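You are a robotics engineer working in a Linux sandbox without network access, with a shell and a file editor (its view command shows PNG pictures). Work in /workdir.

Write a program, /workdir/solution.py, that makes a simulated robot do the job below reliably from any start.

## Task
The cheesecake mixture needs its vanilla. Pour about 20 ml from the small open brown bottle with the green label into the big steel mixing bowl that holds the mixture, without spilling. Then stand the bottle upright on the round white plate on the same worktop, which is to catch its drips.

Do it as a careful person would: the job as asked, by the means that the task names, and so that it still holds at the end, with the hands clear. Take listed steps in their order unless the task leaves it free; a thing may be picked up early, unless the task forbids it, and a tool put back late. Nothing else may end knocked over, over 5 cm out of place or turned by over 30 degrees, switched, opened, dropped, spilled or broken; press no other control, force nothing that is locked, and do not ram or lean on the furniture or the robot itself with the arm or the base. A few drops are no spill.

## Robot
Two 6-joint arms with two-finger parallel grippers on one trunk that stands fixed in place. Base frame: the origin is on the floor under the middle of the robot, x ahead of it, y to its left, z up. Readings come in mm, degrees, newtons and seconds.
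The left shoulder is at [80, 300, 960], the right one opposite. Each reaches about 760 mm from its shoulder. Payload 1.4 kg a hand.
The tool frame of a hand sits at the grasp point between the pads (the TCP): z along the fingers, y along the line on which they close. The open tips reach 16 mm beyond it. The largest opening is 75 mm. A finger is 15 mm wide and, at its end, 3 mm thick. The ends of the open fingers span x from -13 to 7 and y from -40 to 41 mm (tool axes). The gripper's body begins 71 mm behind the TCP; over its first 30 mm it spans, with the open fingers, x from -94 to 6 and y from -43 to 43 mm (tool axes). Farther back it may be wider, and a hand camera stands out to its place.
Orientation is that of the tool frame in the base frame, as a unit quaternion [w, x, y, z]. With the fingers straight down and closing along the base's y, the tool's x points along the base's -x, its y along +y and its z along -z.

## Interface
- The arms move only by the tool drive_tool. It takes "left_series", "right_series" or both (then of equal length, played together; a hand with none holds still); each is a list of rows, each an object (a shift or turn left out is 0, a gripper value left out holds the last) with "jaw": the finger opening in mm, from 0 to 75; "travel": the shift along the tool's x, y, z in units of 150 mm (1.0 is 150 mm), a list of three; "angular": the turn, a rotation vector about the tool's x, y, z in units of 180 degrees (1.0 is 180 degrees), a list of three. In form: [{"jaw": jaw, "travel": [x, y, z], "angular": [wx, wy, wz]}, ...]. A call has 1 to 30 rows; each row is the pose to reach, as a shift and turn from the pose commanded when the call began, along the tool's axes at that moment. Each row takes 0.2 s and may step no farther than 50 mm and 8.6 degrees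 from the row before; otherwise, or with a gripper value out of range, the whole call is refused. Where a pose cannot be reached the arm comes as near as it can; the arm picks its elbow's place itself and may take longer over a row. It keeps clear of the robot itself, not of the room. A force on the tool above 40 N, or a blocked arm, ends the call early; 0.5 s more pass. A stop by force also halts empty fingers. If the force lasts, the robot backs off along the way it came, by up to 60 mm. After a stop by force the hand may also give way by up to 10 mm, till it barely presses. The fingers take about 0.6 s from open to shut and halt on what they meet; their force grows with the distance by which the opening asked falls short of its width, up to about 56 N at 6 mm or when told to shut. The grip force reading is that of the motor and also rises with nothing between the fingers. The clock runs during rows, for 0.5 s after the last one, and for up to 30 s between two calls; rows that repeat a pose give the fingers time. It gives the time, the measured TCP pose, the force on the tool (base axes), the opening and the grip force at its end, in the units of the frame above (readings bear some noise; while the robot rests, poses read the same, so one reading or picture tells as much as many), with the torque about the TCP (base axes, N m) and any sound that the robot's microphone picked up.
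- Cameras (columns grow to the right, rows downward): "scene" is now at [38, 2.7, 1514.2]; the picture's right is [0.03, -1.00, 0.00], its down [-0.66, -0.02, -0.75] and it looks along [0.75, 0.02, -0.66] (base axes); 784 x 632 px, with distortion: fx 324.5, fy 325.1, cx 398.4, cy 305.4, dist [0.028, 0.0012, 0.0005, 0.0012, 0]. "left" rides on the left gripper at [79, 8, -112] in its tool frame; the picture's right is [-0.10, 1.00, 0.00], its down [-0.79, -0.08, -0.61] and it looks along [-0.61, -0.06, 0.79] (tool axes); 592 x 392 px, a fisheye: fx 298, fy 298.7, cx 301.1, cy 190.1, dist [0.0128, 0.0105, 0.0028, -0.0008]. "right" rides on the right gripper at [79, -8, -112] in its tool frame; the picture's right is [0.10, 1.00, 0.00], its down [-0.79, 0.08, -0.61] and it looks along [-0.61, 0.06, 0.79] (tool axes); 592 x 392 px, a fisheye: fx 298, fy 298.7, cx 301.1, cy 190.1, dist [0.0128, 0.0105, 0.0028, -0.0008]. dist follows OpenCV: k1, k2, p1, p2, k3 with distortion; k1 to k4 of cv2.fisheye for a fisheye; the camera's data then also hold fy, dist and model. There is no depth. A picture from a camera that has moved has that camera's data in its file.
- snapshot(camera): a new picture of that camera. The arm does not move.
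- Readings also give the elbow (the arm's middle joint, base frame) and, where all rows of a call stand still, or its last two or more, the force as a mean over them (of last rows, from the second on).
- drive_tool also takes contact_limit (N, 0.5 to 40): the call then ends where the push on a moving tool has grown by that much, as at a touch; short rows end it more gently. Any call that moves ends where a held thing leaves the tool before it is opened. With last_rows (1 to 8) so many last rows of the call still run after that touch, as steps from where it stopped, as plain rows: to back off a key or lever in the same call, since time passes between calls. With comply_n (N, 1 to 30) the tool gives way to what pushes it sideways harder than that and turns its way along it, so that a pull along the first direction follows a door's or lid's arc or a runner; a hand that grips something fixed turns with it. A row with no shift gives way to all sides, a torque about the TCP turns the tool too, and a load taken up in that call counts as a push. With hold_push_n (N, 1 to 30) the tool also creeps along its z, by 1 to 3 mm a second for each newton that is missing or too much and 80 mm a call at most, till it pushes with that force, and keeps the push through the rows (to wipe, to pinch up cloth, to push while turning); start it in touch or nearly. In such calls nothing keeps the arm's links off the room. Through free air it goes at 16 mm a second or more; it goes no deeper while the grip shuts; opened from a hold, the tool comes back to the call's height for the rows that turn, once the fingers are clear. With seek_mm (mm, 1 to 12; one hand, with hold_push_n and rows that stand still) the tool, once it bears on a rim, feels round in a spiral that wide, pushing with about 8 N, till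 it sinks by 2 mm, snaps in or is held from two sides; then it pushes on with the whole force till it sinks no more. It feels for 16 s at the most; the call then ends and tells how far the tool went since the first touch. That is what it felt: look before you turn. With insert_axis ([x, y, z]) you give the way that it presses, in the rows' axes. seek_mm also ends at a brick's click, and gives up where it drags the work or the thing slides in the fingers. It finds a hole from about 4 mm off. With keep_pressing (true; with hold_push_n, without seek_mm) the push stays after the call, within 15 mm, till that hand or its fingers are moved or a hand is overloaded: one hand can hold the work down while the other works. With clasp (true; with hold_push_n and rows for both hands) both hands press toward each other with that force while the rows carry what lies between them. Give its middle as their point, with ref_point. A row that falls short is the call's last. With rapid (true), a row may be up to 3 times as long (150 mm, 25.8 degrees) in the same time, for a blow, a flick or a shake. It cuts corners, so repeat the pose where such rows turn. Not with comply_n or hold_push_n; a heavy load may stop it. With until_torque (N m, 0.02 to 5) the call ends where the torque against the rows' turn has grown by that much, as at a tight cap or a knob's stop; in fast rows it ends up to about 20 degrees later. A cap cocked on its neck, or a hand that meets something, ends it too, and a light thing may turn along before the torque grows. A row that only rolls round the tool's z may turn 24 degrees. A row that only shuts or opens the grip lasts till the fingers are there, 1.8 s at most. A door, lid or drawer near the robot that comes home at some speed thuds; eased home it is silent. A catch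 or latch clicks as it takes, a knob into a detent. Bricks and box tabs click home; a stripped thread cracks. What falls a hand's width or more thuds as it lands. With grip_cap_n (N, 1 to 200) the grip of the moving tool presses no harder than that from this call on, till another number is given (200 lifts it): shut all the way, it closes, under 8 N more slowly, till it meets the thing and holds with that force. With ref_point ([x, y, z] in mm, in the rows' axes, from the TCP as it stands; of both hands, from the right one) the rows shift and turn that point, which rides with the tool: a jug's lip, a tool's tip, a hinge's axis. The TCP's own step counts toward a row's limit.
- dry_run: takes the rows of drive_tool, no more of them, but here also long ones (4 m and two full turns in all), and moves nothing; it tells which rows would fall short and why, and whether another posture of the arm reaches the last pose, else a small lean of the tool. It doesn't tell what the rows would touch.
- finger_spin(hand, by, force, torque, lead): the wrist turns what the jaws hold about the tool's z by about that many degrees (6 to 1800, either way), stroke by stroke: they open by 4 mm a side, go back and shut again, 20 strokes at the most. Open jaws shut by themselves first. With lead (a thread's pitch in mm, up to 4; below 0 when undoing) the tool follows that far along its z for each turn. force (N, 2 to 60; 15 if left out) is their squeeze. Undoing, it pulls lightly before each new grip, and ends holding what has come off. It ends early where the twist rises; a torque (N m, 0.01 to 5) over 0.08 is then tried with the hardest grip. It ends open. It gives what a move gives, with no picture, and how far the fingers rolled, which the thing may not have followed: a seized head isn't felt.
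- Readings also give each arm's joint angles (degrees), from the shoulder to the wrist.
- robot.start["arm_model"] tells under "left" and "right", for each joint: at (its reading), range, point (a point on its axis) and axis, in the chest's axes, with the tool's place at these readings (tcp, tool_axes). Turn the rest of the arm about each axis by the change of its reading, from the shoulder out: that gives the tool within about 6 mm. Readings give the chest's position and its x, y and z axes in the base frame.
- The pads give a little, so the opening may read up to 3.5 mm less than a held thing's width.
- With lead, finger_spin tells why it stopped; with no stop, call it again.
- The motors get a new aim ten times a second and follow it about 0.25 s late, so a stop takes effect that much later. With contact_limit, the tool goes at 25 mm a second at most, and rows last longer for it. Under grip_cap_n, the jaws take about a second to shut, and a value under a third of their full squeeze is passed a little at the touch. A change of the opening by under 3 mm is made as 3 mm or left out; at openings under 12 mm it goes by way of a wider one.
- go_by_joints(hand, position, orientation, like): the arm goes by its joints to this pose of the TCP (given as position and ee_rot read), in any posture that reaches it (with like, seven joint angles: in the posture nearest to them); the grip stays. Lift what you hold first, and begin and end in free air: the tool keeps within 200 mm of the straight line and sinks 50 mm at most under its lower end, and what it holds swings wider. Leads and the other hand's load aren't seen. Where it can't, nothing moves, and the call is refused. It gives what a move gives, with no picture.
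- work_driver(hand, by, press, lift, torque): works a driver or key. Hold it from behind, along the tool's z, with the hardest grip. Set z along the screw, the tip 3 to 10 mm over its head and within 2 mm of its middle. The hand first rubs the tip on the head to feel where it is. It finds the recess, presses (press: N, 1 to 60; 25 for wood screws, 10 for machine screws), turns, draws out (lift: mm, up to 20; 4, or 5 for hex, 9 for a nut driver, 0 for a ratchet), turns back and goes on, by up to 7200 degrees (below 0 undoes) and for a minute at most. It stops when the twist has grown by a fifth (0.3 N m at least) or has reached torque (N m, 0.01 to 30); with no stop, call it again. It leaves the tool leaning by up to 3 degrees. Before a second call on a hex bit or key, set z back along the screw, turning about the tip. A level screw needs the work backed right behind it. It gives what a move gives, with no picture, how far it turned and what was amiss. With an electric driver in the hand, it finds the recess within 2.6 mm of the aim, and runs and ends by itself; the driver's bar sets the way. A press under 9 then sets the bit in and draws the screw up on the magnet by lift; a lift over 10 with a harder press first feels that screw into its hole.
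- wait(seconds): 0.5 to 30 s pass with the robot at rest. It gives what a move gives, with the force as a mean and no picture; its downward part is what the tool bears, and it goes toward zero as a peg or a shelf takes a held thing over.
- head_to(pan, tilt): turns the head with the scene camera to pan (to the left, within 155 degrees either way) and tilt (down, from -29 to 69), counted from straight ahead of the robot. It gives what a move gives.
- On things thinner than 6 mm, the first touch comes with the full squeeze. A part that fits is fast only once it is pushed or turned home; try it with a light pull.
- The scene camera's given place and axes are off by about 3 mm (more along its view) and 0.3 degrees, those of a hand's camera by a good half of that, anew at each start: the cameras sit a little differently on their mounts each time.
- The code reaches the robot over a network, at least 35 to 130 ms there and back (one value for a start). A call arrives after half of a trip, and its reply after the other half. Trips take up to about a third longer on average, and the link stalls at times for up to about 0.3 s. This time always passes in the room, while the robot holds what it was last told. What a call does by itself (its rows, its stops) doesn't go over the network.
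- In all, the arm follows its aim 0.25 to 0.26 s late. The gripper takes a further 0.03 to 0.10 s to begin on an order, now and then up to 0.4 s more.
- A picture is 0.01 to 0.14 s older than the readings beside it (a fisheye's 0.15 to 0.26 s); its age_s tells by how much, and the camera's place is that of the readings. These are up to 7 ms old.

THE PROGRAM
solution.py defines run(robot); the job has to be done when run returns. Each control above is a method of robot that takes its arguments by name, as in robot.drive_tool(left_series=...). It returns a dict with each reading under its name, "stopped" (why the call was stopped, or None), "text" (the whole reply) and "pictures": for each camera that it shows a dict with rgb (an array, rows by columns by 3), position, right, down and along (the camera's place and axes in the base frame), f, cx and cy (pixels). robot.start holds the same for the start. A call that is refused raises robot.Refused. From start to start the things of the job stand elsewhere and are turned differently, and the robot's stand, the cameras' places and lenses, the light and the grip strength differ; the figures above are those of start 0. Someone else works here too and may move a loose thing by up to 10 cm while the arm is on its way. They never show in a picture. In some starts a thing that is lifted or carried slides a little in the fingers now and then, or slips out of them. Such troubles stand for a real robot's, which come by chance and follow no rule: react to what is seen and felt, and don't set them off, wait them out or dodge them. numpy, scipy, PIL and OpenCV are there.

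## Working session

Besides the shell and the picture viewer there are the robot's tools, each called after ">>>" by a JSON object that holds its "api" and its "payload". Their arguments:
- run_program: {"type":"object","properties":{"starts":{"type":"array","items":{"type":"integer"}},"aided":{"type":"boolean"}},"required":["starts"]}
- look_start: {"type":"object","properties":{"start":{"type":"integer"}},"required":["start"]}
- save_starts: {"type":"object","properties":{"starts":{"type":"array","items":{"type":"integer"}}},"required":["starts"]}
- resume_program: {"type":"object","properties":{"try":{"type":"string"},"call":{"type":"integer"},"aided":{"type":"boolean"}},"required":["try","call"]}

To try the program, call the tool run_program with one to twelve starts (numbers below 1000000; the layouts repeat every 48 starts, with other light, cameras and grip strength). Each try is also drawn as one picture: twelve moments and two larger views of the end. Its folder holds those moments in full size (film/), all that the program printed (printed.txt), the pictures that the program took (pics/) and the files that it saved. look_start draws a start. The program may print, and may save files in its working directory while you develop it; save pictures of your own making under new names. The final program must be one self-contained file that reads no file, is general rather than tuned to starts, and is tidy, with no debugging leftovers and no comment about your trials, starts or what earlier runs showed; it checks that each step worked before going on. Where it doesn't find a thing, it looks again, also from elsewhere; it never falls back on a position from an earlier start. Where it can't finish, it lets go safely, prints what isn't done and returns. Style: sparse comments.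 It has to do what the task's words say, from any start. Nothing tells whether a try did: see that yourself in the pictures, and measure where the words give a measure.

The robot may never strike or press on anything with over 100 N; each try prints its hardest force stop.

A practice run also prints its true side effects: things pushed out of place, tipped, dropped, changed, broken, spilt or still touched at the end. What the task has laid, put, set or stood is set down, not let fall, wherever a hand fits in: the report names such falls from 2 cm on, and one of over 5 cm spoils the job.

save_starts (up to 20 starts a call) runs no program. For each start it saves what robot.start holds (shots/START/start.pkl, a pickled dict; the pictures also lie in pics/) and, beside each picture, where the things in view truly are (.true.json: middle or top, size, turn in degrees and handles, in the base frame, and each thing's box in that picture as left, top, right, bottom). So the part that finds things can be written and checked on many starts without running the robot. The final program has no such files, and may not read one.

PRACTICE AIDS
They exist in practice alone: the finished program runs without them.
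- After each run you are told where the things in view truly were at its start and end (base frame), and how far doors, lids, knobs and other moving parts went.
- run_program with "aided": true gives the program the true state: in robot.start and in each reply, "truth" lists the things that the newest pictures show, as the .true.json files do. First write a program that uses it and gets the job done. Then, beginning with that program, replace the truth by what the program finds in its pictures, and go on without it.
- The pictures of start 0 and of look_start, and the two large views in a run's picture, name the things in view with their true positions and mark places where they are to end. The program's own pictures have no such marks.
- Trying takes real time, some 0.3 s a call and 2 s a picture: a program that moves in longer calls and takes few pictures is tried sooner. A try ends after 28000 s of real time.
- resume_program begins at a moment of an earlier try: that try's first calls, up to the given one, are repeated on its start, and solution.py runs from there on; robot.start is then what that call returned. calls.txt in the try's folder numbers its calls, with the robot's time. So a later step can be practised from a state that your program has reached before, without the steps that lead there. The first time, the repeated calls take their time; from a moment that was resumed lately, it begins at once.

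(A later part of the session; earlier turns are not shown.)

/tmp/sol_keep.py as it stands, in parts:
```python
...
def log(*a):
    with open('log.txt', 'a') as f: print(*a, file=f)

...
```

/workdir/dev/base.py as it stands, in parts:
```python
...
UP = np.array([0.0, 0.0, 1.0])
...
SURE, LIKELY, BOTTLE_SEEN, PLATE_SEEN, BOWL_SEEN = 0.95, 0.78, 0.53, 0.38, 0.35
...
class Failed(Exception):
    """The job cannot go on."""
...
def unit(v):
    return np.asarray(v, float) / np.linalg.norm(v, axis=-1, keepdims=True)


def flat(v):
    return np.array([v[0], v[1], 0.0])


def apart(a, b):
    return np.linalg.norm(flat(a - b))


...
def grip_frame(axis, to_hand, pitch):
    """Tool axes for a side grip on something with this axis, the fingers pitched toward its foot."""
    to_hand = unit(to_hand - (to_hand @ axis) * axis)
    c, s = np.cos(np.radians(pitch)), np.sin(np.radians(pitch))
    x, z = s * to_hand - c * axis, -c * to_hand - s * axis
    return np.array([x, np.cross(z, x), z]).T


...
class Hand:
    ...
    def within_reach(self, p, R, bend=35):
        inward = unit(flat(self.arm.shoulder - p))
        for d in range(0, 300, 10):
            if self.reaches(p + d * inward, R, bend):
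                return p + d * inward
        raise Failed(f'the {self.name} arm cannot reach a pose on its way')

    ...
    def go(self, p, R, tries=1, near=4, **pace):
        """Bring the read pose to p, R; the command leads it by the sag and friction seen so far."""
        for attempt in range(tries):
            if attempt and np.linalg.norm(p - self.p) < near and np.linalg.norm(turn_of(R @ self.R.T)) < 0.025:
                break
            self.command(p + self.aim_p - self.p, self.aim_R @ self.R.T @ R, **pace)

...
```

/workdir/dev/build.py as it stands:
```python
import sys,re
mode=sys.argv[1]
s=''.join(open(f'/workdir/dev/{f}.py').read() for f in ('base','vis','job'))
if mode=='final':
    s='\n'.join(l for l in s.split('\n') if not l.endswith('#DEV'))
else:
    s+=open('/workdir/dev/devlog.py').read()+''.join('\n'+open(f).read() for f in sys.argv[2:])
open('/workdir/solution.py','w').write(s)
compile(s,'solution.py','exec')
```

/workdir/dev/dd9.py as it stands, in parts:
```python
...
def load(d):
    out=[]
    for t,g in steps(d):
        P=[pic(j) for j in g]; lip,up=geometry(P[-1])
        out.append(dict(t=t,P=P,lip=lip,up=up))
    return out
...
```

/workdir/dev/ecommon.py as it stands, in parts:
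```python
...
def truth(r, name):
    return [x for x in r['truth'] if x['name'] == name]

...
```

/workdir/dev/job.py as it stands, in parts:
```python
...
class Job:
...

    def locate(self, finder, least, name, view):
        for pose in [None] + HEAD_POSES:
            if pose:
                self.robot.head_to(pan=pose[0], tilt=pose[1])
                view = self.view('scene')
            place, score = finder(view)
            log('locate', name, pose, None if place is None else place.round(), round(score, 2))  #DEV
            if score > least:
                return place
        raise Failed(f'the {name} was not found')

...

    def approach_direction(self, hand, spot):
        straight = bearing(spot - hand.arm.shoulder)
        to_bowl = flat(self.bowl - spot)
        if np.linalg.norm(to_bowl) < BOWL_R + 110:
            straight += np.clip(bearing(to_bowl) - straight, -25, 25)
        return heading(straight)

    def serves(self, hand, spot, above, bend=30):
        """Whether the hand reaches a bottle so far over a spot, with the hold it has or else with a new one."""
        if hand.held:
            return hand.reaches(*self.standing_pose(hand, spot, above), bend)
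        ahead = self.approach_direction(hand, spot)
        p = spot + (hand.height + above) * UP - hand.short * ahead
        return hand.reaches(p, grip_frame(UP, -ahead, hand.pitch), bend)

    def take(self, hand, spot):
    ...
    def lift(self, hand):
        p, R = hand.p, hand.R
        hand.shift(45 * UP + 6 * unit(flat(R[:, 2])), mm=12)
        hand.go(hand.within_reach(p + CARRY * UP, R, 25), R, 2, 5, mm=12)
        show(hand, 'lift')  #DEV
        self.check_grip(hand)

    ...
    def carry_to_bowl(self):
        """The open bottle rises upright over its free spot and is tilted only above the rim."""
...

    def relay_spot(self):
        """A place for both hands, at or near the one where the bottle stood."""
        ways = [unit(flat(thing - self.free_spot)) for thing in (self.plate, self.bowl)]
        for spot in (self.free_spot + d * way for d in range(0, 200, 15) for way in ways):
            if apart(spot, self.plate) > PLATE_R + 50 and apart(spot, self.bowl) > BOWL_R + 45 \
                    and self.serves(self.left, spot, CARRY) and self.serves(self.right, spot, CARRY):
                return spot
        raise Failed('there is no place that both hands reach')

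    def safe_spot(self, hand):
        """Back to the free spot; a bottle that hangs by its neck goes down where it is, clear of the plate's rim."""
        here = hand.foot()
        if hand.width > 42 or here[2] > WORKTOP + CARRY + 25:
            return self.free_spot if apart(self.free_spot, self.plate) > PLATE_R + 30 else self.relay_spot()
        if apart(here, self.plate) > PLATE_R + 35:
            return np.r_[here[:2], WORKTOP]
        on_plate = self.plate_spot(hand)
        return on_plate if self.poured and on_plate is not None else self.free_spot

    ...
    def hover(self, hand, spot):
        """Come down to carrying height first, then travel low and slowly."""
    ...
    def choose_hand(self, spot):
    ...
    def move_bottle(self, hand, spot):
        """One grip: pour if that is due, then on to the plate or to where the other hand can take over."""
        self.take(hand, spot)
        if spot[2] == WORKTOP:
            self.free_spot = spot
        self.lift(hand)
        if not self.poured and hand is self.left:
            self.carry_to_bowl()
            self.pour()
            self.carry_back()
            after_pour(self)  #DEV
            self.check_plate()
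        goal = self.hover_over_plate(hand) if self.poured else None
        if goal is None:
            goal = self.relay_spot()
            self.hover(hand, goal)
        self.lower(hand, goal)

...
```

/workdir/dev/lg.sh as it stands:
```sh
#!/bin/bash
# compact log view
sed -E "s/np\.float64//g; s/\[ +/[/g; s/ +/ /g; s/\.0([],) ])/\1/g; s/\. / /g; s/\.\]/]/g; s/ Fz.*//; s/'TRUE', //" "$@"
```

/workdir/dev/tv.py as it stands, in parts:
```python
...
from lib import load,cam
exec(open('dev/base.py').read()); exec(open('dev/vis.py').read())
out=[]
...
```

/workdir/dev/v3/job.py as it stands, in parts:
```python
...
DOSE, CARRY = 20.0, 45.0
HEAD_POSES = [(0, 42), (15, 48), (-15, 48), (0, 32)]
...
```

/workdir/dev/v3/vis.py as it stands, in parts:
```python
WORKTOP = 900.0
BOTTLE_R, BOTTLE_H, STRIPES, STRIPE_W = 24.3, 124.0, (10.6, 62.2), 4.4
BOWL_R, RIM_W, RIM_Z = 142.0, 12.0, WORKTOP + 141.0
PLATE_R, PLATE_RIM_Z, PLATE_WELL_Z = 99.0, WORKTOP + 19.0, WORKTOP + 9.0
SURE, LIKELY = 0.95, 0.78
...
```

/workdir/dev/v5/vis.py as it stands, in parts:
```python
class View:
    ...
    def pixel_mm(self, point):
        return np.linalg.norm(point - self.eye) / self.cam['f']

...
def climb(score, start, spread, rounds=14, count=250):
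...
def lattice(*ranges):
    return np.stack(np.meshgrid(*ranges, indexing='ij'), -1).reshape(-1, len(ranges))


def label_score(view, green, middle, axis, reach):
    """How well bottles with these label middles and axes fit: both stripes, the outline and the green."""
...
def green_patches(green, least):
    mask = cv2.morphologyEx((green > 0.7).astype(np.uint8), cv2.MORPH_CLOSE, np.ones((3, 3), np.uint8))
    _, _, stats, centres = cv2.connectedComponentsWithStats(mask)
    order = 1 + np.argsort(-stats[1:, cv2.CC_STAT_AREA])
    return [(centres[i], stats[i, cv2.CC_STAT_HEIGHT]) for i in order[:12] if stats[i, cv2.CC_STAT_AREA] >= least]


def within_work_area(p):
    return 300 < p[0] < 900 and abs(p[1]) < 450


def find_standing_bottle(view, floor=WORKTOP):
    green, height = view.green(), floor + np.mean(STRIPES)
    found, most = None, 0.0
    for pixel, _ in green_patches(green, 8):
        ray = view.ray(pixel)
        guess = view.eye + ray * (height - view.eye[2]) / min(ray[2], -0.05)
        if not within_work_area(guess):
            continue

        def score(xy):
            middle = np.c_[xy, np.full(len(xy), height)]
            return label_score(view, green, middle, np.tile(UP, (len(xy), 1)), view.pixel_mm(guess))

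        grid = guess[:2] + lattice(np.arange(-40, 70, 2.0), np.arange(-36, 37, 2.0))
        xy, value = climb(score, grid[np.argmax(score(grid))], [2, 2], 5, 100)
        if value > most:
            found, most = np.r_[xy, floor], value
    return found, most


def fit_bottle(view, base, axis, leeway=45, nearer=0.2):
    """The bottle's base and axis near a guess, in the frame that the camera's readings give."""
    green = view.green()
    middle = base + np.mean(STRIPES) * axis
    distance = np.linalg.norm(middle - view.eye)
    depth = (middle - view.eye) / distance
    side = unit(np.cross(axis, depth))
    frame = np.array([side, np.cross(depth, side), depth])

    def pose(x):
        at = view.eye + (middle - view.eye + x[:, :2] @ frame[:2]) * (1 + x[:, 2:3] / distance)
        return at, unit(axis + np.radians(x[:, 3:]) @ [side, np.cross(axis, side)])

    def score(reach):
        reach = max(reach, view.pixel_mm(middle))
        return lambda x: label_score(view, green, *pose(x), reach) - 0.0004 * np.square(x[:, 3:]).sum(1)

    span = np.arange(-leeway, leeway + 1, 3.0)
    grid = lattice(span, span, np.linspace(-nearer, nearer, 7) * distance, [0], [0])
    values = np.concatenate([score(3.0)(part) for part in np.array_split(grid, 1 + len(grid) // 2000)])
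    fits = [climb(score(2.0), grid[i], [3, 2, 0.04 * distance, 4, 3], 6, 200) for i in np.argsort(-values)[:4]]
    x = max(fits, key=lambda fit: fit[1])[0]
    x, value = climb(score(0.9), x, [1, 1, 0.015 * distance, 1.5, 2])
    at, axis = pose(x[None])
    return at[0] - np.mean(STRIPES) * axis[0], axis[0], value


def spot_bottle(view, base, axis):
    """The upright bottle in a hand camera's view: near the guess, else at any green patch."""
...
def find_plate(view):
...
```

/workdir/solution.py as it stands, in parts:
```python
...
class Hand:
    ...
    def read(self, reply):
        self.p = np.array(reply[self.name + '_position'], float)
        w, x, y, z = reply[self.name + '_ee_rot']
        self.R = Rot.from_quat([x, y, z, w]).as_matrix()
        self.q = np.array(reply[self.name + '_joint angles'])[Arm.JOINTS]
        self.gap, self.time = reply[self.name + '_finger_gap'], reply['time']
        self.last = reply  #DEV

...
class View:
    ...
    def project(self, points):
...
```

>>> {"api": "run_program", "payload": {"starts": [13,31,42,0,19,43], "aided": true}}

```text
start 13: the program ran to its end; ended at 171 s after 384 calls; force stops 0; side effects: none; picture: runs/027_start13/film.png
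truly, at the start (base frame, mm): vanilla extract bottle middle [536.0, 33.0, 962.0], turned 174.0 degrees; steel mixing bowl middle [685.0, 266.0, 973.0], turned -45.0 degrees; side plate middle [614.0, -140.0, 910.0], turned 30.0 degrees; hand mixer middle [463.0, 361.0, 1002.0], turned -26.0 degrees; beater middle [563.0, 294.0, 1057.0], turned 64.0 degrees; beater middle [579.0, 326.0, 1057.0], turned 64.0 degrees; front left ring key middle [678.0, 162.0, 903.0], slid to -0.0 (shut 0.0, open 2.0); back left ring key middle [697.0, 144.0, 903.0], slid to -0.0 (shut 0.0, open 2.0); front right ring key middle [715.0, 125.0, 903.0], slid to -0.0 (shut 0.0, open 2.0); back right ring key middle [733.0, 107.0, 903.0], slid to -0.0 (shut 0.0, open 2.0); right pan cupboard door middle [427.0, 321.0, 509.0], turned to 0.0 degrees (shut 0.0, open 92.0); hob minus key middle [759.0, 81.0, 903.0], slid to -0.0 (shut 0.0, open 2.0); bamboo chopping board middle [642.0, 542.0, 911.0], turned -47.0 degrees; hob plus key middle [779.0, 61.0, 903.0], slid to -0.0 (shut 0.0, open 2.0); strawberry middle [617.0, 589.0, 941.0], turned -25.0 degrees; top baking drawer middle [799.0, -170.0, 756.0], slid to 0.0 (shut 0.0, open 380.0)
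truly, at the end (base frame, mm): vanilla extract bottle middle [621.0, -137.0, 968.0], turned 153.0 degrees; steel mixing bowl middle [685.0, 266.0, 973.0], turned -45.0 degrees; side plate middle [614.0, -140.0, 910.0], turned 30.0 degrees; mixer speed switch middle [403.0, 390.0, 1014.0], slid to -0.0 (shut 0.0, open 21.0); beater eject button middle [409.0, 387.0, 1062.0], slid to -0.0 (shut 0.0, open 5.0); hand mixer middle [463.0, 361.0, 1002.0], turned -26.0 degrees; beater middle [563.0, 294.0, 1057.0], turned 64.0 degrees; beater middle [579.0, 326.0, 1057.0], turned 64.0 degrees; front left ring key middle [678.0, 162.0, 903.0], slid to -0.0 (shut 0.0, open 2.0); back left ring key middle [697.0, 144.0, 903.0], slid to -0.0 (shut 0.0, open 2.0); front right ring key middle [715.0, 125.0, 903.0], slid to -0.0 (shut 0.0, open 2.0); dessert glass middle [414.0, 688.0, 941.0], turned -45.0 degrees
truly, parts that move: front left ring key slides from 0 (shut) to 2 (open) mm: -0 at the start, -0 to -0 on the way, -0 at the end; back left ring key slides from 0 (shut) to 2 (open) mm: -0 at the start, -0 to -0 on the way, -0 at the end; front right ring key slides from 0 (shut) to 2 (open) mm: -0 at the start, -0 to -0 on the way, -0 at the end; back right ring key slides from 0 (shut) to 2 (open) mm: -0 at the start, -0 to -0 on the way, -0 at the end; right pan cupboard door turns from 0 (shut) to 92 (open) degrees: 0 at the start, 0 to 0 on the way, 0 at the end; hob minus key slides from 0 (shut) to 2 (open) mm: -0 at the start, -0 to -0 on the way, -0 at the end; hob plus key slides from 0 (shut) to 2 (open) mm: -0 at the start, -0 to -0 on the way, -0 at the end; top baking drawer slides from 0 (shut) to 380 (open) mm: 0 at the start, 0 to 0 on the way, 0 at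 the end
the bottle slid down to its neck; trying again
The vanilla is poured and the bottle stands on the plate.

start 31: the program ran to its end; ended at 299 s after 377 calls; force stops 0; side effects: none; picture: runs/027_start31/film.png
truly, at the start (base frame, mm): vanilla extract bottle middle [552.0, 126.0, 962.0], turned -99.0 degrees; steel mixing bowl middle [685.0, 266.0, 973.0], turned -45.0 degrees; side plate middle [692.0, -227.0, 910.0], turned 114.0 degrees; hand mixer middle [463.0, 361.0, 1002.0], turned -26.0 degrees; beater middle [563.0, 294.0, 1057.0], turned 64.0 degrees; beater middle [579.0, 326.0, 1057.0], turned 64.0 degrees; back left ring key middle [697.0, 144.0, 903.0], slid to -0.0 (shut 0.0, open 2.0); right pan cupboard door middle [427.0, 321.0, 509.0], turned to 0.0 degrees (shut 0.0, open 92.0); bamboo chopping board middle [642.0, 542.0, 911.0], turned -47.0 degrees; strawberry middle [617.0, 589.0, 941.0], turned -25.0 degrees; top baking drawer middle [799.0, -170.0, 756.0], slid to 0.0 (shut 0.0, open 380.0)
truly, at the end (base frame, mm): vanilla extract bottle middle [692.0, -217.0, 968.0], turned 172.0 degrees; steel mixing bowl middle [698.0, 277.0, 973.0], turned -51.0 degrees; side plate middle [692.0, -227.0, 910.0], turned 114.0 degrees; mixer speed switch middle [403.0, 390.0, 1014.0], slid to -0.0 (shut 0.0, open 21.0); beater eject button middle [409.0, 387.0, 1062.0], slid to -0.0 (shut 0.0, open 5.0); hand mixer middle [463.0, 361.0, 1002.0], turned -26.0 degrees; beater middle [563.0, 294.0, 1057.0], turned 64.0 degrees; beater middle [579.0, 326.0, 1057.0], turned 64.0 degrees; front left ring key middle [678.0, 162.0, 903.0], slid to -0.0 (shut 0.0, open 2.0); back left ring key middle [697.0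, 144.0, 903.0], slid to -0.0 (shut 0.0, open 2.0); front right ring key middle [715.0, 125.0, 903.0], slid to -0.0 (shut 0.0, open 2.0); dessert glass middle [414.0, 688.0, 941.0], turned -45.0 degrees; bamboo chopping board middle [642.0, 542.0, 911.0], turned -47.0 degrees
truly, parts that move: back left ring key slides from 0 (shut) to 2 (open) mm: -0 at the start, -0 to -0 on the way, -0 at the end; right pan cupboard door turns from 0 (shut) to 92 (open) degrees: 0 at the start, 0 to 0 on the way, 0 at the end; top baking drawer slides from 0 (shut) to 380 (open) mm: 0 at the start, 0 to 0 on the way, 0 at the end; beater eject button slides from 0 (shut) to 5 (open) mm: -0 at the start, -0 to -0 on the way, -0 at the end; mixer speed switch slides from 0 (shut) to 21 (open) mm: -0 at the start, -0 to -0 on the way, -0 at the end; front left ring key slides from 0 (shut) to 2 (open) mm: -0 at the start, -0 to -0 on the way, -0 at the end; hob plus key slides from 0 (shut) to 2 (open) mm: -0 at the start, -0 to -0 on the way, -0 at the end; hob power key slides from 0 (shut) to 2 (open) mm: -0 at the start, -0 to -0 on the way, -0 at the end
the bottle slipped from the fingers; trying again
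the bottle slipped from the fingers; trying again
the bottle has slid too far in the fingers; trying again
the bottle slid down to its neck; trying again
the bottle slid down to its neck; trying again
the bottle slid down to its neck; trying again
The vanilla is poured and the bottle stands on the plate.

start 42: the program ran to its end; ended at 234 s after 463 calls; force stops 0; side effects: none; picture: runs/027_start42/film.png
truly, at the start (base frame, mm): vanilla extract bottle middle [574.0, 10.0, 962.0], turned -128.0 degrees; steel mixing bowl middle [685.0, 266.0, 973.0], turned -45.0 degrees; side plate middle [733.0, -226.0, 910.0], turned 131.0 degrees; hand mixer middle [463.0, 361.0, 1002.0], turned -26.0 degrees; beater middle [563.0, 294.0, 1057.0], turned 64.0 degrees; beater middle [579.0, 326.0, 1057.0], turned 64.0 degrees; front left ring key middle [678.0, 162.0, 903.0], slid to -0.0 (shut 0.0, open 2.0); back left ring key middle [697.0, 144.0, 903.0], slid to -0.0 (shut 0.0, open 2.0); front right ring key middle [715.0, 125.0, 903.0], slid to -0.0 (shut 0.0, open 2.0); back right ring key middle [733.0, 107.0, 903.0], slid to -0.0 (shut 0.0, open 2.0); right pan cupboard door middle [427.0, 321.0, 509.0], turned to 0.0 degrees (shut 0.0, open 92.0); hob minus key middle [759.0, 81.0, 903.0], slid to -0.0 (shut 0.0, open 2.0); bamboo chopping board middle [642.0, 542.0, 911.0], turned -47.0 degrees; hob plus key middle [779.0, 61.0, 903.0], slid to -0.0 (shut 0.0, open 2.0); strawberry middle [617.0, 589.0, 941.0], turned -25.0 degrees; top baking drawer middle [799.0, -170.0, 756.0], slid to 0.0 (shut 0.0, open 380.0)
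truly, at the end (base frame, mm): vanilla extract bottle middle [719.0, -224.0, 968.0], turned -158.0 degrees; steel mixing bowl middle [685.0, 266.0, 973.0], turned -45.0 degrees; side plate middle [733.0, -226.0, 910.0], turned 131.0 degrees; mixer speed switch middle [403.0, 390.0, 1014.0], slid to -0.0 (shut 0.0, open 21.0); beater eject button middle [409.0, 387.0, 1062.0], slid to -0.0 (shut 0.0, open 5.0); hand mixer middle [463.0, 361.0, 1002.0], turned -26.0 degrees; beater middle [563.0, 294.0, 1057.0], turned 64.0 degrees; beater middle [579.0, 326.0, 1057.0], turned 64.0 degrees; front left ring key middle [678.0, 162.0, 903.0], slid to -0.0 (shut 0.0, open 2.0); back left ring key middle [697.0, 144.0, 903.0], slid to -0.0 (shut 0.0, open 2.0); dessert glass middle [414.0, 688.0, 941.0], turned -45.0 degrees; front right ring key middle [715.0, 125.0, 903.0], slid to -0.0 (shut 0.0, open 2.0); bamboo chopping board middle [642.0, 542.0, 911.0], turned -47.0 degrees
truly, parts that move: front left ring key slides from 0 (shut) to 2 (open) mm: -0 at the start, -0 to -0 on the way, -0 at the end; back left ring key slides from 0 (shut) to 2 (open) mm: -0 at the start, -0 to -0 on the way, -0 at the end; front right ring key slides from 0 (shut) to 2 (open) mm: -0 at the start, -0 to -0 on the way, -0 at the end; back right ring key slides from 0 (shut) to 2 (open) mm: -0 at the start, -0 to -0 on the way, -0 at the end; right pan cupboard door turns from 0 (shut) to 92 (open) degrees: 0 at the start, 0 to 0 on the way, 0 at the end; hob minus key slides from 0 (shut) to 2 (open) mm: -0 at the start, -0 to -0 on the way, -0 at the end; hob plus key slides from 0 (shut) to 2 (open) mm: -0 at the start, -0 to -0 on the way, -0 at the end; top baking drawer slides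 from 0 (shut) to 380 (open) mm: 0 at the start, 0 to 0 on the way, 0 at the end
the bottle has slid too far in the fingers; trying again
the bottle slid down to its neck; trying again
The vanilla is poured and the bottle stands on the plate.

start 0: the program ran to its end; ended at 163 s after 355 calls; force stops 0; side effects: none; picture: runs/027_start0/film.png
truly, at the start (base frame, mm): vanilla extract bottle middle [580.0, 79.0, 962.0], turned -72.0 degrees; steel mixing bowl middle [720.0, 302.0, 973.0], turned -45.0 degrees; side plate middle [716.0, -163.0, 910.0], turned -70.0 degrees; mixer speed switch middle [438.0, 425.0, 1014.0], slid to -0.0 (shut 0.0, open 21.0); hand mixer middle [498.0, 397.0, 1002.0], turned -26.0 degrees; beater eject button middle [444.0, 423.0, 1062.0], slid to -0.0 (shut 0.0, open 5.0); beater middle [599.0, 329.0, 1057.0], turned 64.0 degrees; beater middle [614.0, 361.0, 1057.0], turned 64.0 degrees; right pan cupboard door middle [462.0, 357.0, 509.0], turned to 0.0 degrees (shut 0.0, open 92.0); front left ring key middle [713.0, 197.0, 903.0], slid to -0.0 (shut 0.0, open 2.0); back left ring key middle [732.0, 179.0, 903.0], slid to -0.0 (shut 0.0, open 2.0)
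truly, at the end (base frame, mm): vanilla extract bottle middle [719.0, -163.0, 968.0], turned -94.0 degrees; steel mixing bowl middle [720.0, 302.0, 973.0], turned -45.0 degrees; side plate middle [716.0, -163.0, 910.0], turned -70.0 degrees; mixer speed switch middle [438.0, 425.0, 1014.0], slid to -0.0 (shut 0.0, open 21.0); beater eject button middle [444.0, 423.0, 1062.0], slid to -0.0 (shut 0.0, open 5.0); hand mixer middle [498.0, 397.0, 1002.0], turned -26.0 degrees; beater middle [599.0, 329.0, 1057.0], turned 64.0 degrees; beater middle [614.0, 361.0, 1057.0], turned 64.0 degrees; front left ring key middle [713.0, 197.0, 903.0], slid to -0.0 (shut 0.0, open 2.0); back left ring key middle [732.0, 179.0, 903.0], slid to -0.0 (shut 0.0, open 2.0)
truly, parts that move: mixer speed switch slides from 0 (shut) to 21 (open) mm: -0 at the start, -0 to -0 on the way, -0 at the end; beater eject button slides from 0 (shut) to 5 (open) mm: -0 at the start, -0 to -0 on the way, -0 at the end; right pan cupboard door turns from 0 (shut) to 92 (open) degrees: 0 at the start, 0 to 0 on the way, 0 at the end; front left ring key slides from 0 (shut) to 2 (open) mm: -0 at the start, -0 to -0 on the way, -0 at the end; back left ring key slides from 0 (shut) to 2 (open) mm: -0 at the start, -0 to -0 on the way, -0 at the end; front right ring key slides from 0 (shut) to 2 (open) mm: -0 at the start, -0 to -0 on the way, -0 at the end; top baking drawer slides from 0 (shut) to 380 (open) mm: 0 at the start, 0 to 0 on the way, 0 at the end; back right ring key slides from 0 (shut) to 2 (open) mm: -0 at the start, -0 to -0 on the way, -0 at the end
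The vanilla is poured and the bottle stands on the plate.

start 19: the program ran to its end; ended at 119 s after 264 calls; force stops 0; side effects: none; picture: runs/027_start19/film.png
truly, at the start (base frame, mm): vanilla extract bottle middle [578.0, 101.0, 962.0], turned -25.0 degrees; steel mixing bowl middle [720.0, 302.0, 973.0], turned -45.0 degrees; side plate middle [594.0, -89.0, 910.0], turned 43.0 degrees; mixer speed switch middle [438.0, 425.0, 1014.0], slid to -0.0 (shut 0.0, open 21.0); hand mixer middle [498.0, 397.0, 1002.0], turned -26.0 degrees; beater eject button middle [444.0, 423.0, 1062.0], slid to -0.0 (shut 0.0, open 5.0); beater middle [599.0, 329.0, 1057.0], turned 64.0 degrees; beater middle [614.0, 361.0, 1057.0], turned 64.0 degrees; right pan cupboard door middle [462.0, 357.0, 509.0], turned to 0.0 degrees (shut 0.0, open 92.0); dessert glass middle [449.0, 723.0, 941.0], turned -45.0 degrees
truly, at the end (base frame, mm): vanilla extract bottle middle [581.0, -79.0, 968.0], turned -59.0 degrees; steel mixing bowl middle [720.0, 302.0, 973.0], turned -45.0 degrees; side plate middle [594.0, -89.0, 910.0], turned 43.0 degrees; mixer speed switch middle [438.0, 425.0, 1014.0], slid to -0.0 (shut 0.0, open 21.0); beater eject button middle [444.0, 423.0, 1062.0], slid to -0.0 (shut 0.0, open 5.0); hand mixer middle [498.0, 397.0, 1002.0], turned -26.0 degrees; beater middle [599.0, 329.0, 1057.0], turned 64.0 degrees; beater middle [614.0, 361.0, 1057.0], turned 64.0 degrees; front left ring key middle [713.0, 197.0, 903.0], slid to -0.0 (shut 0.0, open 2.0); back left ring key middle [732.0, 179.0, 903.0], slid to -0.0 (shut 0.0, open 2.0)
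truly, parts that move: mixer speed switch slides from 0 (shut) to 21 (open) mm: -0 at the start, -0 to -0 on the way, -0 at the end; beater eject button slides from 0 (shut) to 5 (open) mm: -0 at the start, -0 to -0 on the way, -0 at the end; right pan cupboard door turns from 0 (shut) to 92 (open) degrees: 0 at the start, 0 to 0 on the way, 0 at the end; top baking drawer slides from 0 (shut) to 380 (open) mm: 0 at the start, 0 to 0 on the way, 0 at the end; front left ring key slides from 0 (shut) to 2 (open) mm: -0 at the start, -0 to -0 on the way, -0 at the end; back left ring key slides from 0 (shut) to 2 (open) mm: -0 at the start, -0 to -0 on the way, -0 at the end; front right ring key slides from 0 (shut) to 2 (open) mm: -0 at the start, -0 to -0 on the way, -0 at the end; back right ring key slides from 0 (shut) to 2 (open) mm: -0 at the start, -0 to -0 on the way, -0 at the end
Not done: the bottle is not standing on the plate, because the standing bottle was not found.

start 43: the program ran to its end; ended at 171 s after 272 calls; force stops 0; side effects: none; picture: runs/027_start43/film.png
truly, at the start (base frame, mm): vanilla extract bottle middle [667.0, 1.0, 962.0], turned -100.0 degrees; steel mixing bowl middle [685.0, 266.0, 973.0], turned -45.0 degrees; side plate middle [704.0, -246.0, 910.0], turned 30.0 degrees; hand mixer middle [463.0, 361.0, 1002.0], turned -26.0 degrees; beater middle [563.0, 294.0, 1057.0], turned 64.0 degrees; beater middle [579.0, 326.0, 1057.0], turned 64.0 degrees; front left ring key middle [678.0, 162.0, 903.0], slid to -0.0 (shut 0.0, open 2.0); back left ring key middle [697.0, 144.0, 903.0], slid to -0.0 (shut 0.0, open 2.0); front right ring key middle [715.0, 125.0, 903.0], slid to -0.0 (shut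 0.0, open 2.0); back right ring key middle [733.0, 107.0, 903.0], slid to -0.0 (shut 0.0, open 2.0); right pan cupboard door middle [427.0, 321.0, 509.0], turned to 0.0 degrees (shut 0.0, open 92.0); hob minus key middle [759.0, 81.0, 903.0], slid to -0.0 (shut 0.0, open 2.0); bamboo chopping board middle [642.0, 542.0, 911.0], turned -47.0 degrees; hob plus key middle [779.0, 61.0, 903.0], slid to -0.0 (shut 0.0, open 2.0); strawberry middle [617.0, 589.0, 941.0], turned -25.0 degrees; top baking drawer middle [799.0, -170.0, 756.0], slid to 0.0 (shut 0.0, open 380.0)
truly, at the end (base frame, mm): vanilla extract bottle middle [690.0, -250.0, 968.0], turned -126.0 degrees; steel mixing bowl middle [685.0, 266.0, 973.0], turned -45.0 degrees; side plate middle [704.0, -246.0, 910.0], turned 30.0 degrees; mixer speed switch middle [403.0, 390.0, 1014.0], slid to -0.0 (shut 0.0, open 21.0); beater eject button middle [409.0, 387.0, 1062.0], slid to -0.0 (shut 0.0, open 5.0); hand mixer middle [463.0, 361.0, 1002.0], turned -26.0 degrees; beater middle [563.0, 294.0, 1057.0], turned 64.0 degrees; beater middle [579.0, 326.0, 1057.0], turned 64.0 degrees; front left ring key middle [678.0, 162.0, 903.0], slid to -0.0 (shut 0.0, open 2.0); back left ring key middle [697.0, 144.0, 903.0], slid to -0.0 (shut 0.0, open 2.0); dessert glass middle [414.0, 688.0, 941.0], turned -45.0 degrees
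truly, parts that move: front left ring key slides from 0 (shut) to 2 (open) mm: -0 at the start, -0 to -0 on the way, -0 at the end; back left ring key slides from 0 (shut) to 2 (open) mm: -0 at the start, -0 to -0 on the way, -0 at the end; front right ring key slides from 0 (shut) to 2 (open) mm: -0 at the start, -0 to -0 on the way, -0 at the end; back right ring key slides from 0 (shut) to 2 (open) mm: -0 at the start, -0 to -0 on the way, -0 at the end; right pan cupboard door turns from 0 (shut) to 92 (open) degrees: 0 at the start, 0 to 0 on the way, 0 at the end; hob minus key slides from 0 (shut) to 2 (open) mm: -0 at the start, -0 to -0 on the way, -0 at the end; hob plus key slides from 0 (shut) to 2 (open) mm: -0 at the start, -0 to -0 on the way, -0 at the end; top baking drawer slides from 0 (shut) to 380 (open) mm: 0 at the start, 0 to 0 on the way, 0 at the end
The vanilla is poured and the bottle stands on the plate.
```

```bash
cd /workdir; dev/lg.sh runs/027_start31/log.txt | grep -vE "^tip|flow|tilt error|^take|^down|^miss|^shut|locate plate|locate standing" | sed -E 's/ gap.*//; s/ lip \[[^]]*\]//; s/ err \[[^]]*\] \[[^]]*\]//' | cut -c1-140; dev/lg.sh runs/027_start19/log.txt | tail -9
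```

```text
locate bowl None [681 270 1041] 0.62
hold 1.29 h 48.2 pitch 27.1 read [564 130 959] (([551, 127, 962], 0, [900, 1024]))
offset [12 -1 -3] vertical [2.1 1.3]
lift | t 16.5 p [562 131 987] q [25 21 96 8 116 18]
hold 1.32 h 48.4 pitch 27.4 read [566 131 1000] (([553, 127, 1002], 1, [940, 1064]))
ODD ['stopped in row 4 (left hand): the held thing left the tool; the commanded pose is now the measured one']
LOST the bottle slipped from the fingers ([576, 129, 962], 0, 900) | t 18.6 p [569 128 1071] q [25 19 82 20 116 18]
backed | t 21.6 p [527 124 1084] q [28 11 89 22 118 19]
locate bowl None [681 271 1041] 0.62
hold 1.22 h 52.1 pitch 25.8 read [589 131 959] (([576, 127, 962], 0, [900, 1024]))
offset [12 -6 -3] vertical [2 2.4]
lift | t 37.4 p [588 131 993] q [24 25 89 8 116 18]
hold 1.31 h 51.9 pitch 25.9 read [591 131 1003] (([579, 127, 1004], 1, [942, 1066]))
ODD ['stopped in row 6 (left hand): the held thing left the tool; the commanded pose is now the measured one']
LOST the bottle slipped from the fingers ([581, 124, 962], 0, 900) | t 39.6 p [593 130 1105] q [24 24 67 28 116 18]
backed | t 42.6 p [552 126 1116] q [27 16 76 28 118 19]
locate bowl None [682 271 1041] 0.63
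hold 1.18 h 54 pitch 26 read [594 127 959] (([581, 123, 962], 0, [900, 1024]))
offset [11 -5 -3] vertical [2.3 2.3]
lift | t 59.1 p [594 126 1001] q [24 26 86 9 116 18]
hold 1.28 h 53.5 pitch 27.5 read [596 126 1009] (([585, 123, 1010], 0, [948, 1072]))
high | t 61.4 p [594 127 1131] q [24 32 47 44 115 18]
hold 1.31 h 60.2 pitch 34.3 read [592 126 1133] (([582, 121, 1135], 6, [1071, 1199]))
LOST the bottle has slid too far in the fingers ([582, 121, 1135], 6, 1071) | t 61.4 p [594 127 1131] q [24 32 47 44 115 18]
hold 1.33 h 59.9 pitch 34.4 read [592 126 1133] (([582, 121, 1135], 6, [1071, 1199]))
safe spot [580 129 900]
hold 1.33 h 60 pitch 34.4 read [592 126 1133] (([582, 121, 1135], 6, [1071, 1199]))
backed | t 73.8 p [560 126 959] q [24 25 92 14 113 22]
locate bowl None [693 282 1041] 0.63
hold 1.33 h 51.6 pitch 27.8 read [601 120 959] (([589, 116, 962], 0, [900, 1024]))
offset [12 -5 -3] vertical [1.5 2.3]
lift | t 93.2 p [598 119 997] q [24 28 84 11 115 18]
hold 1.28 h 51.6 pitch 27.7 read [603 119 1007] (([592, 118, 1008], 0, [946, 1070]))
high | t 95.5 p [598 120 1133] q [24 33 44 44 116 19]
hold 1.25 h 53.9 pitch 30.1 read [602 121 1141] (([592, 117, 1142], 2, [1079, 1205]))
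way | t 99 p [668 102 1141] q [18 42 36 38 105 72]
hold 1.38 h 54.4 pitch 29.4 read [670 110 1145] (([659, 99, 1148], 55, [1091, 1206]))
over 22 tilt 68.3 | t 102 p [684 150 1131] q [10 36 56 20 89 79]
eased tilt 67.9 | t 103 p [683 149 1127] q [10 36 56 20 89 78]
hold 1.38 h 54.7 pitch 30.1 read [685 157 1130] (([675, 149, 1133], 68, [1086, 1181]))
bowl again [-6 -11 117] 0.45
ONSET 81.41 error 0.99
END 85.94 goal 86.08 147.4
back | t 152.5 p [669 104 1150] q [18 42 37 36 103 71]
back | t 155.5 p [600 118 1118] q [24 35 44 45 115 19]
plate again [-0 0 0] 0.64
hold 1.22 h 55.4 pitch 30.9 read [606 118 1125] (([595, 114, 1127], 4, [1064, 1190]))
backed | t 168.2 p [556 114 961] q [27 23 98 5 116 21]
locate bowl None [694 282 1041] 0.64
hold 1.3 h 58.3 pitch 23.2 read [585 117 976] (([590, 113, 962], 0, [900, 1024]))
offset [-3 1 14] vertical [-1.3 -0.5]
lift | t 190.6 p [584 115 1015] q [34 50 50 15 69 -11]
hold 1.24 h 58.1 pitch 24.7 read [585 118 1019] (([589, 113, 1005], 1, [943, 1067]))
hold 1.23 h 58 pitch 25.5 read [584 117 1019] (([589, 113, 1005], 1, [942, 1067]))
ODD ['stopped in row 5 (right hand): the held thing left the tool; the commanded pose is now the measured one']
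LOST the bottle slid down to its neck ([610, 54, 962], 0, 900) | t 192.9 p [608 54 1006] q [27 49 50 20 63 -15]
hold 0.83 h 94.2 pitch 27.5 read [606 54 974] (([610, 54, 962], 0, [900, 1024]))
backed | t 196.6 p [584 17 1013] q [25 38 66 16 61 -16]
locate bowl None [693 282 1041] 0.63
hold 1.27 h 58.4 pitch 25 read [605 58 975] (([608, 55, 962], 0, [900, 1024]))
offset [-1 0 13] vertical [-1.9 -0.4]
ODD ['stopped in row 1 (right hand): the held thing left the tool; the commanded pose is now the measured one']
LOST the bottle slid down to its neck ([611, 62, 963], 2, 900) | t 216.9 p [604 55 1024] q [27 47 51 18 61 -14]
hold 0.85 h 113.4 pitch 24.4 read [612 72 973] (([611, 62, 963], 2, [900, 1026]))
backed | t 220.7 p [582 19 1031] q [24 37 66 16 60 -15]
locate bowl None [692 282 1041] 0.63
hold 1.34 h 61.2 pitch 26 read [604 66 973] (([607, 64, 962], 0, [900, 1024]))
offset [-2 -2 11] vertical [-1.8 -0.3]
ODD ['stopped in row 2 (right hand): the held thing left the tool; the commanded pose is now the measured one']
LOST the bottle slid down to its neck ([611, 61, 963], 3, 900) | t 245.7 p [606 64 1024] q [28 49 47 20 63 -15]
hold 0.92 h 114.8 pitch 22.3 read [612 71 971] (([611, 61, 963], 3, [900, 1026]))
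backed | t 249.4 p [584 28 1030] q [26 38 64 16 61 -16]
locate bowl None [693 282 1041] 0.63
hold 1.25 h 54.7 pitch 24.6 read [605 65 975] (([609, 60, 962], 0, [900, 1024]))
offset [-4 2 13] vertical [-2.6 -0.8]
lift | t 271.9 p [608 61 1004] q [27 48 54 14 62 -14]
hold 1.29 h 54.8 pitch 25.6 read [609 63 1011] (([611, 61, 997], 1, [935, 1059]))
hold 1.28 h 55.4 pitch 25.7 read [608 63 1011] (([611, 60, 996], 1, [934, 1059]))
via ([628, -9, 1004], 2, 941) | t 274.7 p [625 -8 1015] q [27 38 69 7 90 -0]
hold 1.29 h 58.9 pitch 28.6 read [625 -7 1018] (([628, -9, 1004], 2, [941, 1066]))
via ([648, -77, 1009], 1, 946) | t 276.8 p [646 -78 1018] q [21 38 67 13 90 1]
hold 1.34 h 59 pitch 28.8 read [648 -75 1021] (([648, -77, 1009], 1, [946, 1071]))
via ([668, -151, 1008], 2, 945) | t 278.9 p [666 -152 1017] q [14 37 68 12 89 1]
hold 1.36 h 59.2 pitch 27.7 read [667 -151 1020] (([668, -151, 1008], 2, [945, 1070]))
via ([683, -219, 1009], 2, 946) | t 280.9 p [681 -221 1018] q [7 37 69 11 89 2]
hold 1.42 h 58.5 pitch 30.7 read [681 -220 1021] (([683, -219, 1009], 2, [946, 1072]))
plate again [-1 0 0] 0.51
backed | t 294.4 p [649 -227 978] q [6 30 88 -2 89 2]
locate bowl None [696 282 1041] 0.63
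locate bowl None [717 297 1041] 0.68
locate plate None [597 -90 909] 0.57
locate standing bottle None [591 -81 900] 0.53
locate standing bottle None [583 -80 909] 0.51
locate standing bottle (0, 42) [583 -80 909] 0.49
locate standing bottle (15, 48) [583 -79 909] 0.51
locate standing bottle (-15, 48) [582 -81 909] 0.47
locate standing bottle (0, 32) [584 -80 909] 0.51
FAILED the standing bottle was not found
```

```bash
cd /workdir && ls runs/027_start19/pics | grep -v json | tail -7; ls runs/026_start13/pics | grep -v json | tail -5; grep -h "locate standing" runs/02[67]_*/log.txt | awk '{print $NF}' | sort -n | tr '\n' ' '; python3 - <<'EOF'
import json,numpy as np,cv2
out=[]
for s in range(48):
    T={x['name']:np.array(x['centre'],float) for x in json.load(open(f'/workdir/shots/{s}/pics/000_scene.true.json'))['things']}
    b=T['vanilla extract bottle'][:2]-T['steel mixing bowl'][:2]
    E=np.array([(-400,230),(-339,130),(-230,24),(-167,-102),(-250,-373),(173,-721),(900,0),(0,900)],np.float32)
    out.append((round(np.linalg.norm(b)),s,tuple(b.round()),round(cv2.pointPolygonTest(E.reshape(-1,1,2),(float(b[0]),float(b[1])),True))))
for o in sorted(out)[:14]: print(o[0],o[1],[int(v) for v in o[2]],'edge',o[3])
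print(sorted(o[3] for o in out))
EOF
```

```text
257_left.png
258_scene.png
273_scene.png
275_scene.png
277_scene.png
279_scene.png
281_scene.png
349_scene.png
351_scene.png
353_scene.png
355_scene.png
357_scene.png
0.0 0.0 0.43 0.44 0.45 0.47 0.47 0.49 0.5 0.51 0.51 0.51 0.53 0.66 0.66 0.69 0.72 0.72 0.74 0.74 0.76 0.76 0.76 0.77 0.77 0.77 0.78 0.79 0.79 0.79 0.79 0.8 0.8 0.8 0.8 0.8 0.81 0.81 0.82 0.82 0.83 0.83 0.84 0.85 0.85 0.86 0.86 0.86 0.87 0.87 0.87 0.88 0.89 0.9 0.9 0.91 0.91 0.91 0.91 0.92 0.93 0.93 0.95 0.96 193 31 [-133, -140] edge 44
210 1 [-136, -160] edge 47
215 24 [-131, -170] edge 54
218 39 [-133, -173] edge 53
221 10 [-74, -208] edge 120
225 20 [-141, -175] edge 46
231 2 [-104, -206] edge 91
233 4 [-136, -189] edge 55
233 44 [-129, -194] edge 63
234 14 [-112, -206] edge 83
237 23 [-135, -195] edge 58
237 41 [-107, -212] edge 90
246 19 [-142, -201] edge 53
255 6 [-121, -224] edge 80
[40, 43, 44, 46, 47, 48, 51, 52, 53, 53, 53, 54, 55, 56, 56, 57, 58, 61, 63, 63, 64, 66, 68, 70, 72, 77, 80, 80, 83, 83, 83, 83, 90, 90, 91, 91, 95, 99, 103, 104, 104, 104, 110, 111, 120, 127, 190, 208]
```

```bash
cd /workdir && python3 - <<'EOF'
import cv2,numpy as np,json,glob
G={}; exec(open('solution.py').read(),G); globals().update(G)
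tiles=[]
for f,c in (('027_start19/pics/273_scene',(581,-79)),('027_start19/pics/281_scene',(581,-79)),('026_start13/pics/349_scene',(613,-159)),(sorted(glob.glob('runs/027_start0/pics/*scene.png'))[-1][5:-4],(719,-163)),(sorted(glob.glob('runs/027_start13/pics/*scene.png'))[-1][5:-4],(621,-137))):
    im=cv2.imread(f'runs/{f}.png'); cam=json.load(open(f'runs/{f}.json')); cam=cam.get('camera',cam); cam['rgb']=im[...,::-1]
    v=View(cam); u=v.project(np.array([*c,960.])).astype(int)
    tiles.append(cv2.resize(im[u[1]-40:u[1]+40,u[0]-40:u[0]+40],None,fx=4,fy=4,interpolation=cv2.INTER_CUBIC))
cv2.imwrite('/tmp/t.png',np.hstack(tiles))
EOF
```

```text
(no output)
```

View /tmp/t.png

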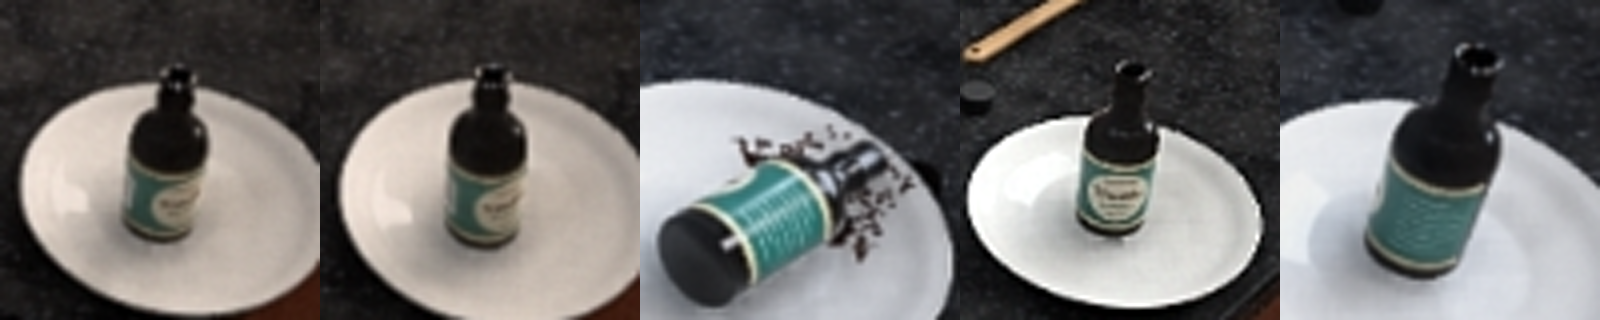

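```bash
cd /workdir && python3 - <<'EOF'
j=open('dev/job.py').read()
old=j[j.index("    def locate("):j.index("    def approach_direction(")]
new='''    def locate(self, finder, least, view):
        """The best sighting and its score, with further looks from other head poses while it is poor."""
        best = finder(view)
        for pan, tilt in HEAD_POSES:
            if best[1] < least:
                self.robot.head_to(pan=pan, tilt=tilt)
                best = max(best, finder(self.view('scene')), key=lambda sighting: sighting[1])
        log('locate', finder.__name__, None if best[0] is None else best[0].round(), round(best[1], 2))  #DEV
        return best

    def survey(self):
        view = self.view('scene')
        self.bowl, bowl_score = self.locate(find_bowl, BOWL_SEEN, view)
        self.plate, plate_score = self.locate(find_plate, PLATE_SEEN, view)
        if bowl_score < BOWL_SEEN or plate_score < PLATE_SEEN:
            raise Failed(f'the {"bowl" if bowl_score < BOWL_SEEN else "plate"} was not found')
        spot, score = self.locate(lambda v: find_standing_bottle(v, self.plate), BOTTLE_SEEN, view)
        if spot is None or (score < BOTTLE_SEEN and not self.seen_from_near(spot)):
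            raise Failed('the bottle is not seen standing')
        return spot

    def seen_from_near(self, spot):
        hand = self.choose_hand(spot)
        ahead = self.approach_direction(hand, spot)
        R = grip_frame(UP, -ahead, 48)
        hand.go(hand.within_reach(spot + 160 * UP - 135 * ahead, R), R)
        score = spot_bottle(self.view(hand.name), spot, UP)[2]
        log('near look', round(score, 2))  #DEV
        hand.go(*hand.rest)
        return score > LIKELY

'''
j=j.replace(old,new)
old=j[j.index("    def relay_spot("):j.index("    def safe_spot(")]
new='''    def clear_spot(self, near):
        """A place for both hands that keeps clear of the bowl and the plate."""
        ways = [unit(flat(thing - near)) for thing in (self.plate, self.bowl)]
        for spot in (near + d * way for d in range(0, 200, 15) for way in ways):
            if apart(spot, self.plate) > PLATE_R + 50 and apart(spot, self.bowl) > BOWL_R + 80 \\
                    and self.serves(self.left, spot, CARRY) and self.serves(self.right, spot, CARRY):
                return spot
        return near

'''
j=j.replace(old,new)
j=j.replace("return self.free_spot if apart(self.free_spot, self.plate) > PLATE_R + 30 else self.relay_spot()","return self.clear_spot(self.free_spot)")
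j=j.replace('''        self.take(hand, spot)
        if spot[2] == WORKTOP:
            self.free_spot = spot
        self.lift(hand)
        if not self.poured and hand is self.left:
            self.carry_to_bowl()
''','''        if spot[2] == WORKTOP:
            self.free_spot = self.clear_spot(spot)
        self.take(hand, spot)
        self.lift(hand)
        if not self.poured and hand is self.left:
            self.hover(hand, self.free_spot)
            self.carry_to_bowl()
''')
j=j.replace("goal = self.relay_spot()","goal = self.clear_spot(self.free_spot)")
open('dev/job.py','w').write(j)

v=open('dev/vis.py').read()
old=v[v.index("def find_standing_bottle("):v.index("def fit_bottle(")]
new='''def find_standing_bottle(view, plate):
    green, found, most = view.green(), None, 0.0
    for pixel, _ in green_patches(green, 8):
        ray = view.ray(pixel)
        guess = view.eye + ray * (WORKTOP + np.mean(STRIPES) - view.eye[2]) / min(ray[2], -0.05)
        if not within_work_area(guess):
            continue
        floor = PLATE_WELL_Z if apart(guess, plate) < PLATE_R else WORKTOP

        def score(xy):
            middle = np.c_[xy, np.full(len(xy), floor + np.mean(STRIPES))]
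            return label_score(view, green, middle, np.tile(UP, (len(xy), 1)), view.pixel_mm(guess))

        grid = guess[:2] + lattice(np.arange(-46, 70, 2.0), np.arange(-36, 37, 2.0))
        xy, value = climb(score, grid[np.argmax(score(grid))], [2, 2], 5, 100)
        if value > most:
            found, most = np.r_[xy, floor], value
    return found, most


'''
v=v.replace(old,new)
open('dev/vis.py','w').write(v)
EOF
python3 dev/build.py dev; cat dev/tv.py; sed -i 's/find_standing_bottle=lambda v,f=900:(W\[.base.\].copy(),1)/find_standing_bottle=lambda v,f=900:(np.r_[W["base"][:2],900. if W["base"][2]<905 else 909.],1)/' dev/mock.py; python3 dev/mock.py
```

```text
import sys,time,os; sys.path.insert(0,'dev')
from lib import load,cam
exec(open('dev/base.py').read()); exec(open('dev/vis.py').read())
out=[]
for s in sorted(int(x) for x in os.listdir('shots')):
    d,t=load(s); v=View(d['pictures']['scene']); t0=time.time()
    b,sb=find_standing_bottle(v); p,sp=find_plate(v); w,sw=find_bowl(v)
    e=lambda x,n:(np.array(x[:2])-t[n]['centre'][:2]) if x is not None else np.array([999,999])
    out.append([s,*e(b,'vanilla extract bottle'),sb,*e(p,'side plate'),sp,*e(w,'steel mixing bowl'),sw,time.time()-t0])
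o=np.array(out); np.set_printoptions(precision=2,suppress=True,linewidth=150)
print('mean',o.mean(0));print('std',o.std(0));print('min',o.min(0));print('max',o.max(0))
print(o[np.abs(o[:,[1,2,4,5,7,8]]).max(1)>18])
3 end 0.0 {'q7': (7, 'pour22')} []
5 end 0.0 {'q7': (7, 'pour22')} []
8 end 0.0 {'q7': (7, 'pour22')} []
24 end 0.0 {'q7': (7, 'pour22')} []
25 end 0.0 {'q7': (7, 'pour22')} []
31 end 0.0 {'rim': (29, 'l:shut')} []
41 end 0.0 {'q7': (7, 'pour22')} []
Counter({22: 41, 14: 7})
```

```bash
cd /workdir && python3 - <<'EOF'
j=open('dev/job.py').read()
j=j.replace('''        if spot[2] == WORKTOP:
            self.free_spot = self.clear_spot(spot)
''','''        if spot[2] == WORKTOP or self.free_spot is None:
            self.free_spot = self.clear_spot(flat(spot) + WORKTOP * UP)
''')
open('dev/job.py','w').write(j)
v=open('dev/vis.py').read()
v=v.replace("apart(guess, plate) < PLATE_R else","apart(guess, plate) < PLATE_R - 10 else")
open('dev/vis.py','w').write(v)
t=open('dev/tv.py').read()
t=t.replace("b,sb=find_standing_bottle(v); p,sp=find_plate(v);","p,sp=find_plate(v); b,sb=find_standing_bottle(v,p);")
open('dev/tv.py','w').write(t)
EOF
python3 dev/build.py dev; python3 dev/tv.py
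```

```text
mean [30.64  1.76  1.09  0.8   2.08  1.    0.68  1.01  0.25  0.64  0.83]
std [23.52  3.95  2.72  0.1   4.43  2.75  0.06  5.24  3.49  0.04  0.07]
min [  0.    -7.18  -5.18   0.6   -6.94  -4.68   0.5  -10.04  -5.55   0.57   0.74]
max [99.   10.44 10.04  1.07 11.78  8.88  0.8  17.31  8.98  0.73  1.02]
[]
```

```bash
cd /workdir && cat > dev/x_inject.py <<'EOF'
_survey = Job.survey
def survey(self):
    spot = _survey(self)
    n = self.surveys = getattr(self, 'surveys', 0) + 1
    if getattr(self, 'kind', None) is None:
        self.kind = {(552, 126): 'none', (578, 101): 'none'}.get(tuple(int(v) for v in self.truth['vanilla extract bottle']['centre'][:2]), int(self.truth['vanilla extract bottle']['centre'][0]) % 2)
    if self.kind == 0:
        if n == 1: spot = spot + [-25, 80, 0]
        if self.poured and apart(spot, self.plate) > 60 and n < 4: self.plate = self.plate + [30, 85, 0]
    if self.kind == 1:
        if n == 1: spot = spot + [70, -50, 0]
        if not self.poured: self.bowl = self.bowl + [25, -70, 0]
    log('INJECT', self.kind, n)
    return spot
Job.survey = survey
EOF
python3 dev/build.py dev dev/x_inject.py; python3 - <<'EOF'
import json
for s in (10,11,14,15,16,18,21,22,23):
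    T={x['name']:x['centre'] for x in json.load(open(f'/workdir/shots/{s}/pics/000_scene.true.json'))['things']}
    print(s,T['vanilla extract bottle'],int(T['vanilla extract bottle'][0])%2)
EOF
```

```text
10 [575.0, 94.0, 962.0] 1
11 [489.0, 27.0, 962.0] 1
14 [573.0, 60.0, 962.0] 1
15 [554.0, 37.0, 962.0] 0
16 [526.0, -50.0, 962.0] 0
18 [566.0, 18.0, 962.0] 0
21 [527.0, 47.0, 962.0] 1
22 [539.0, -30.0, 962.0] 1
23 [585.0, 107.0, 962.0] 1
```

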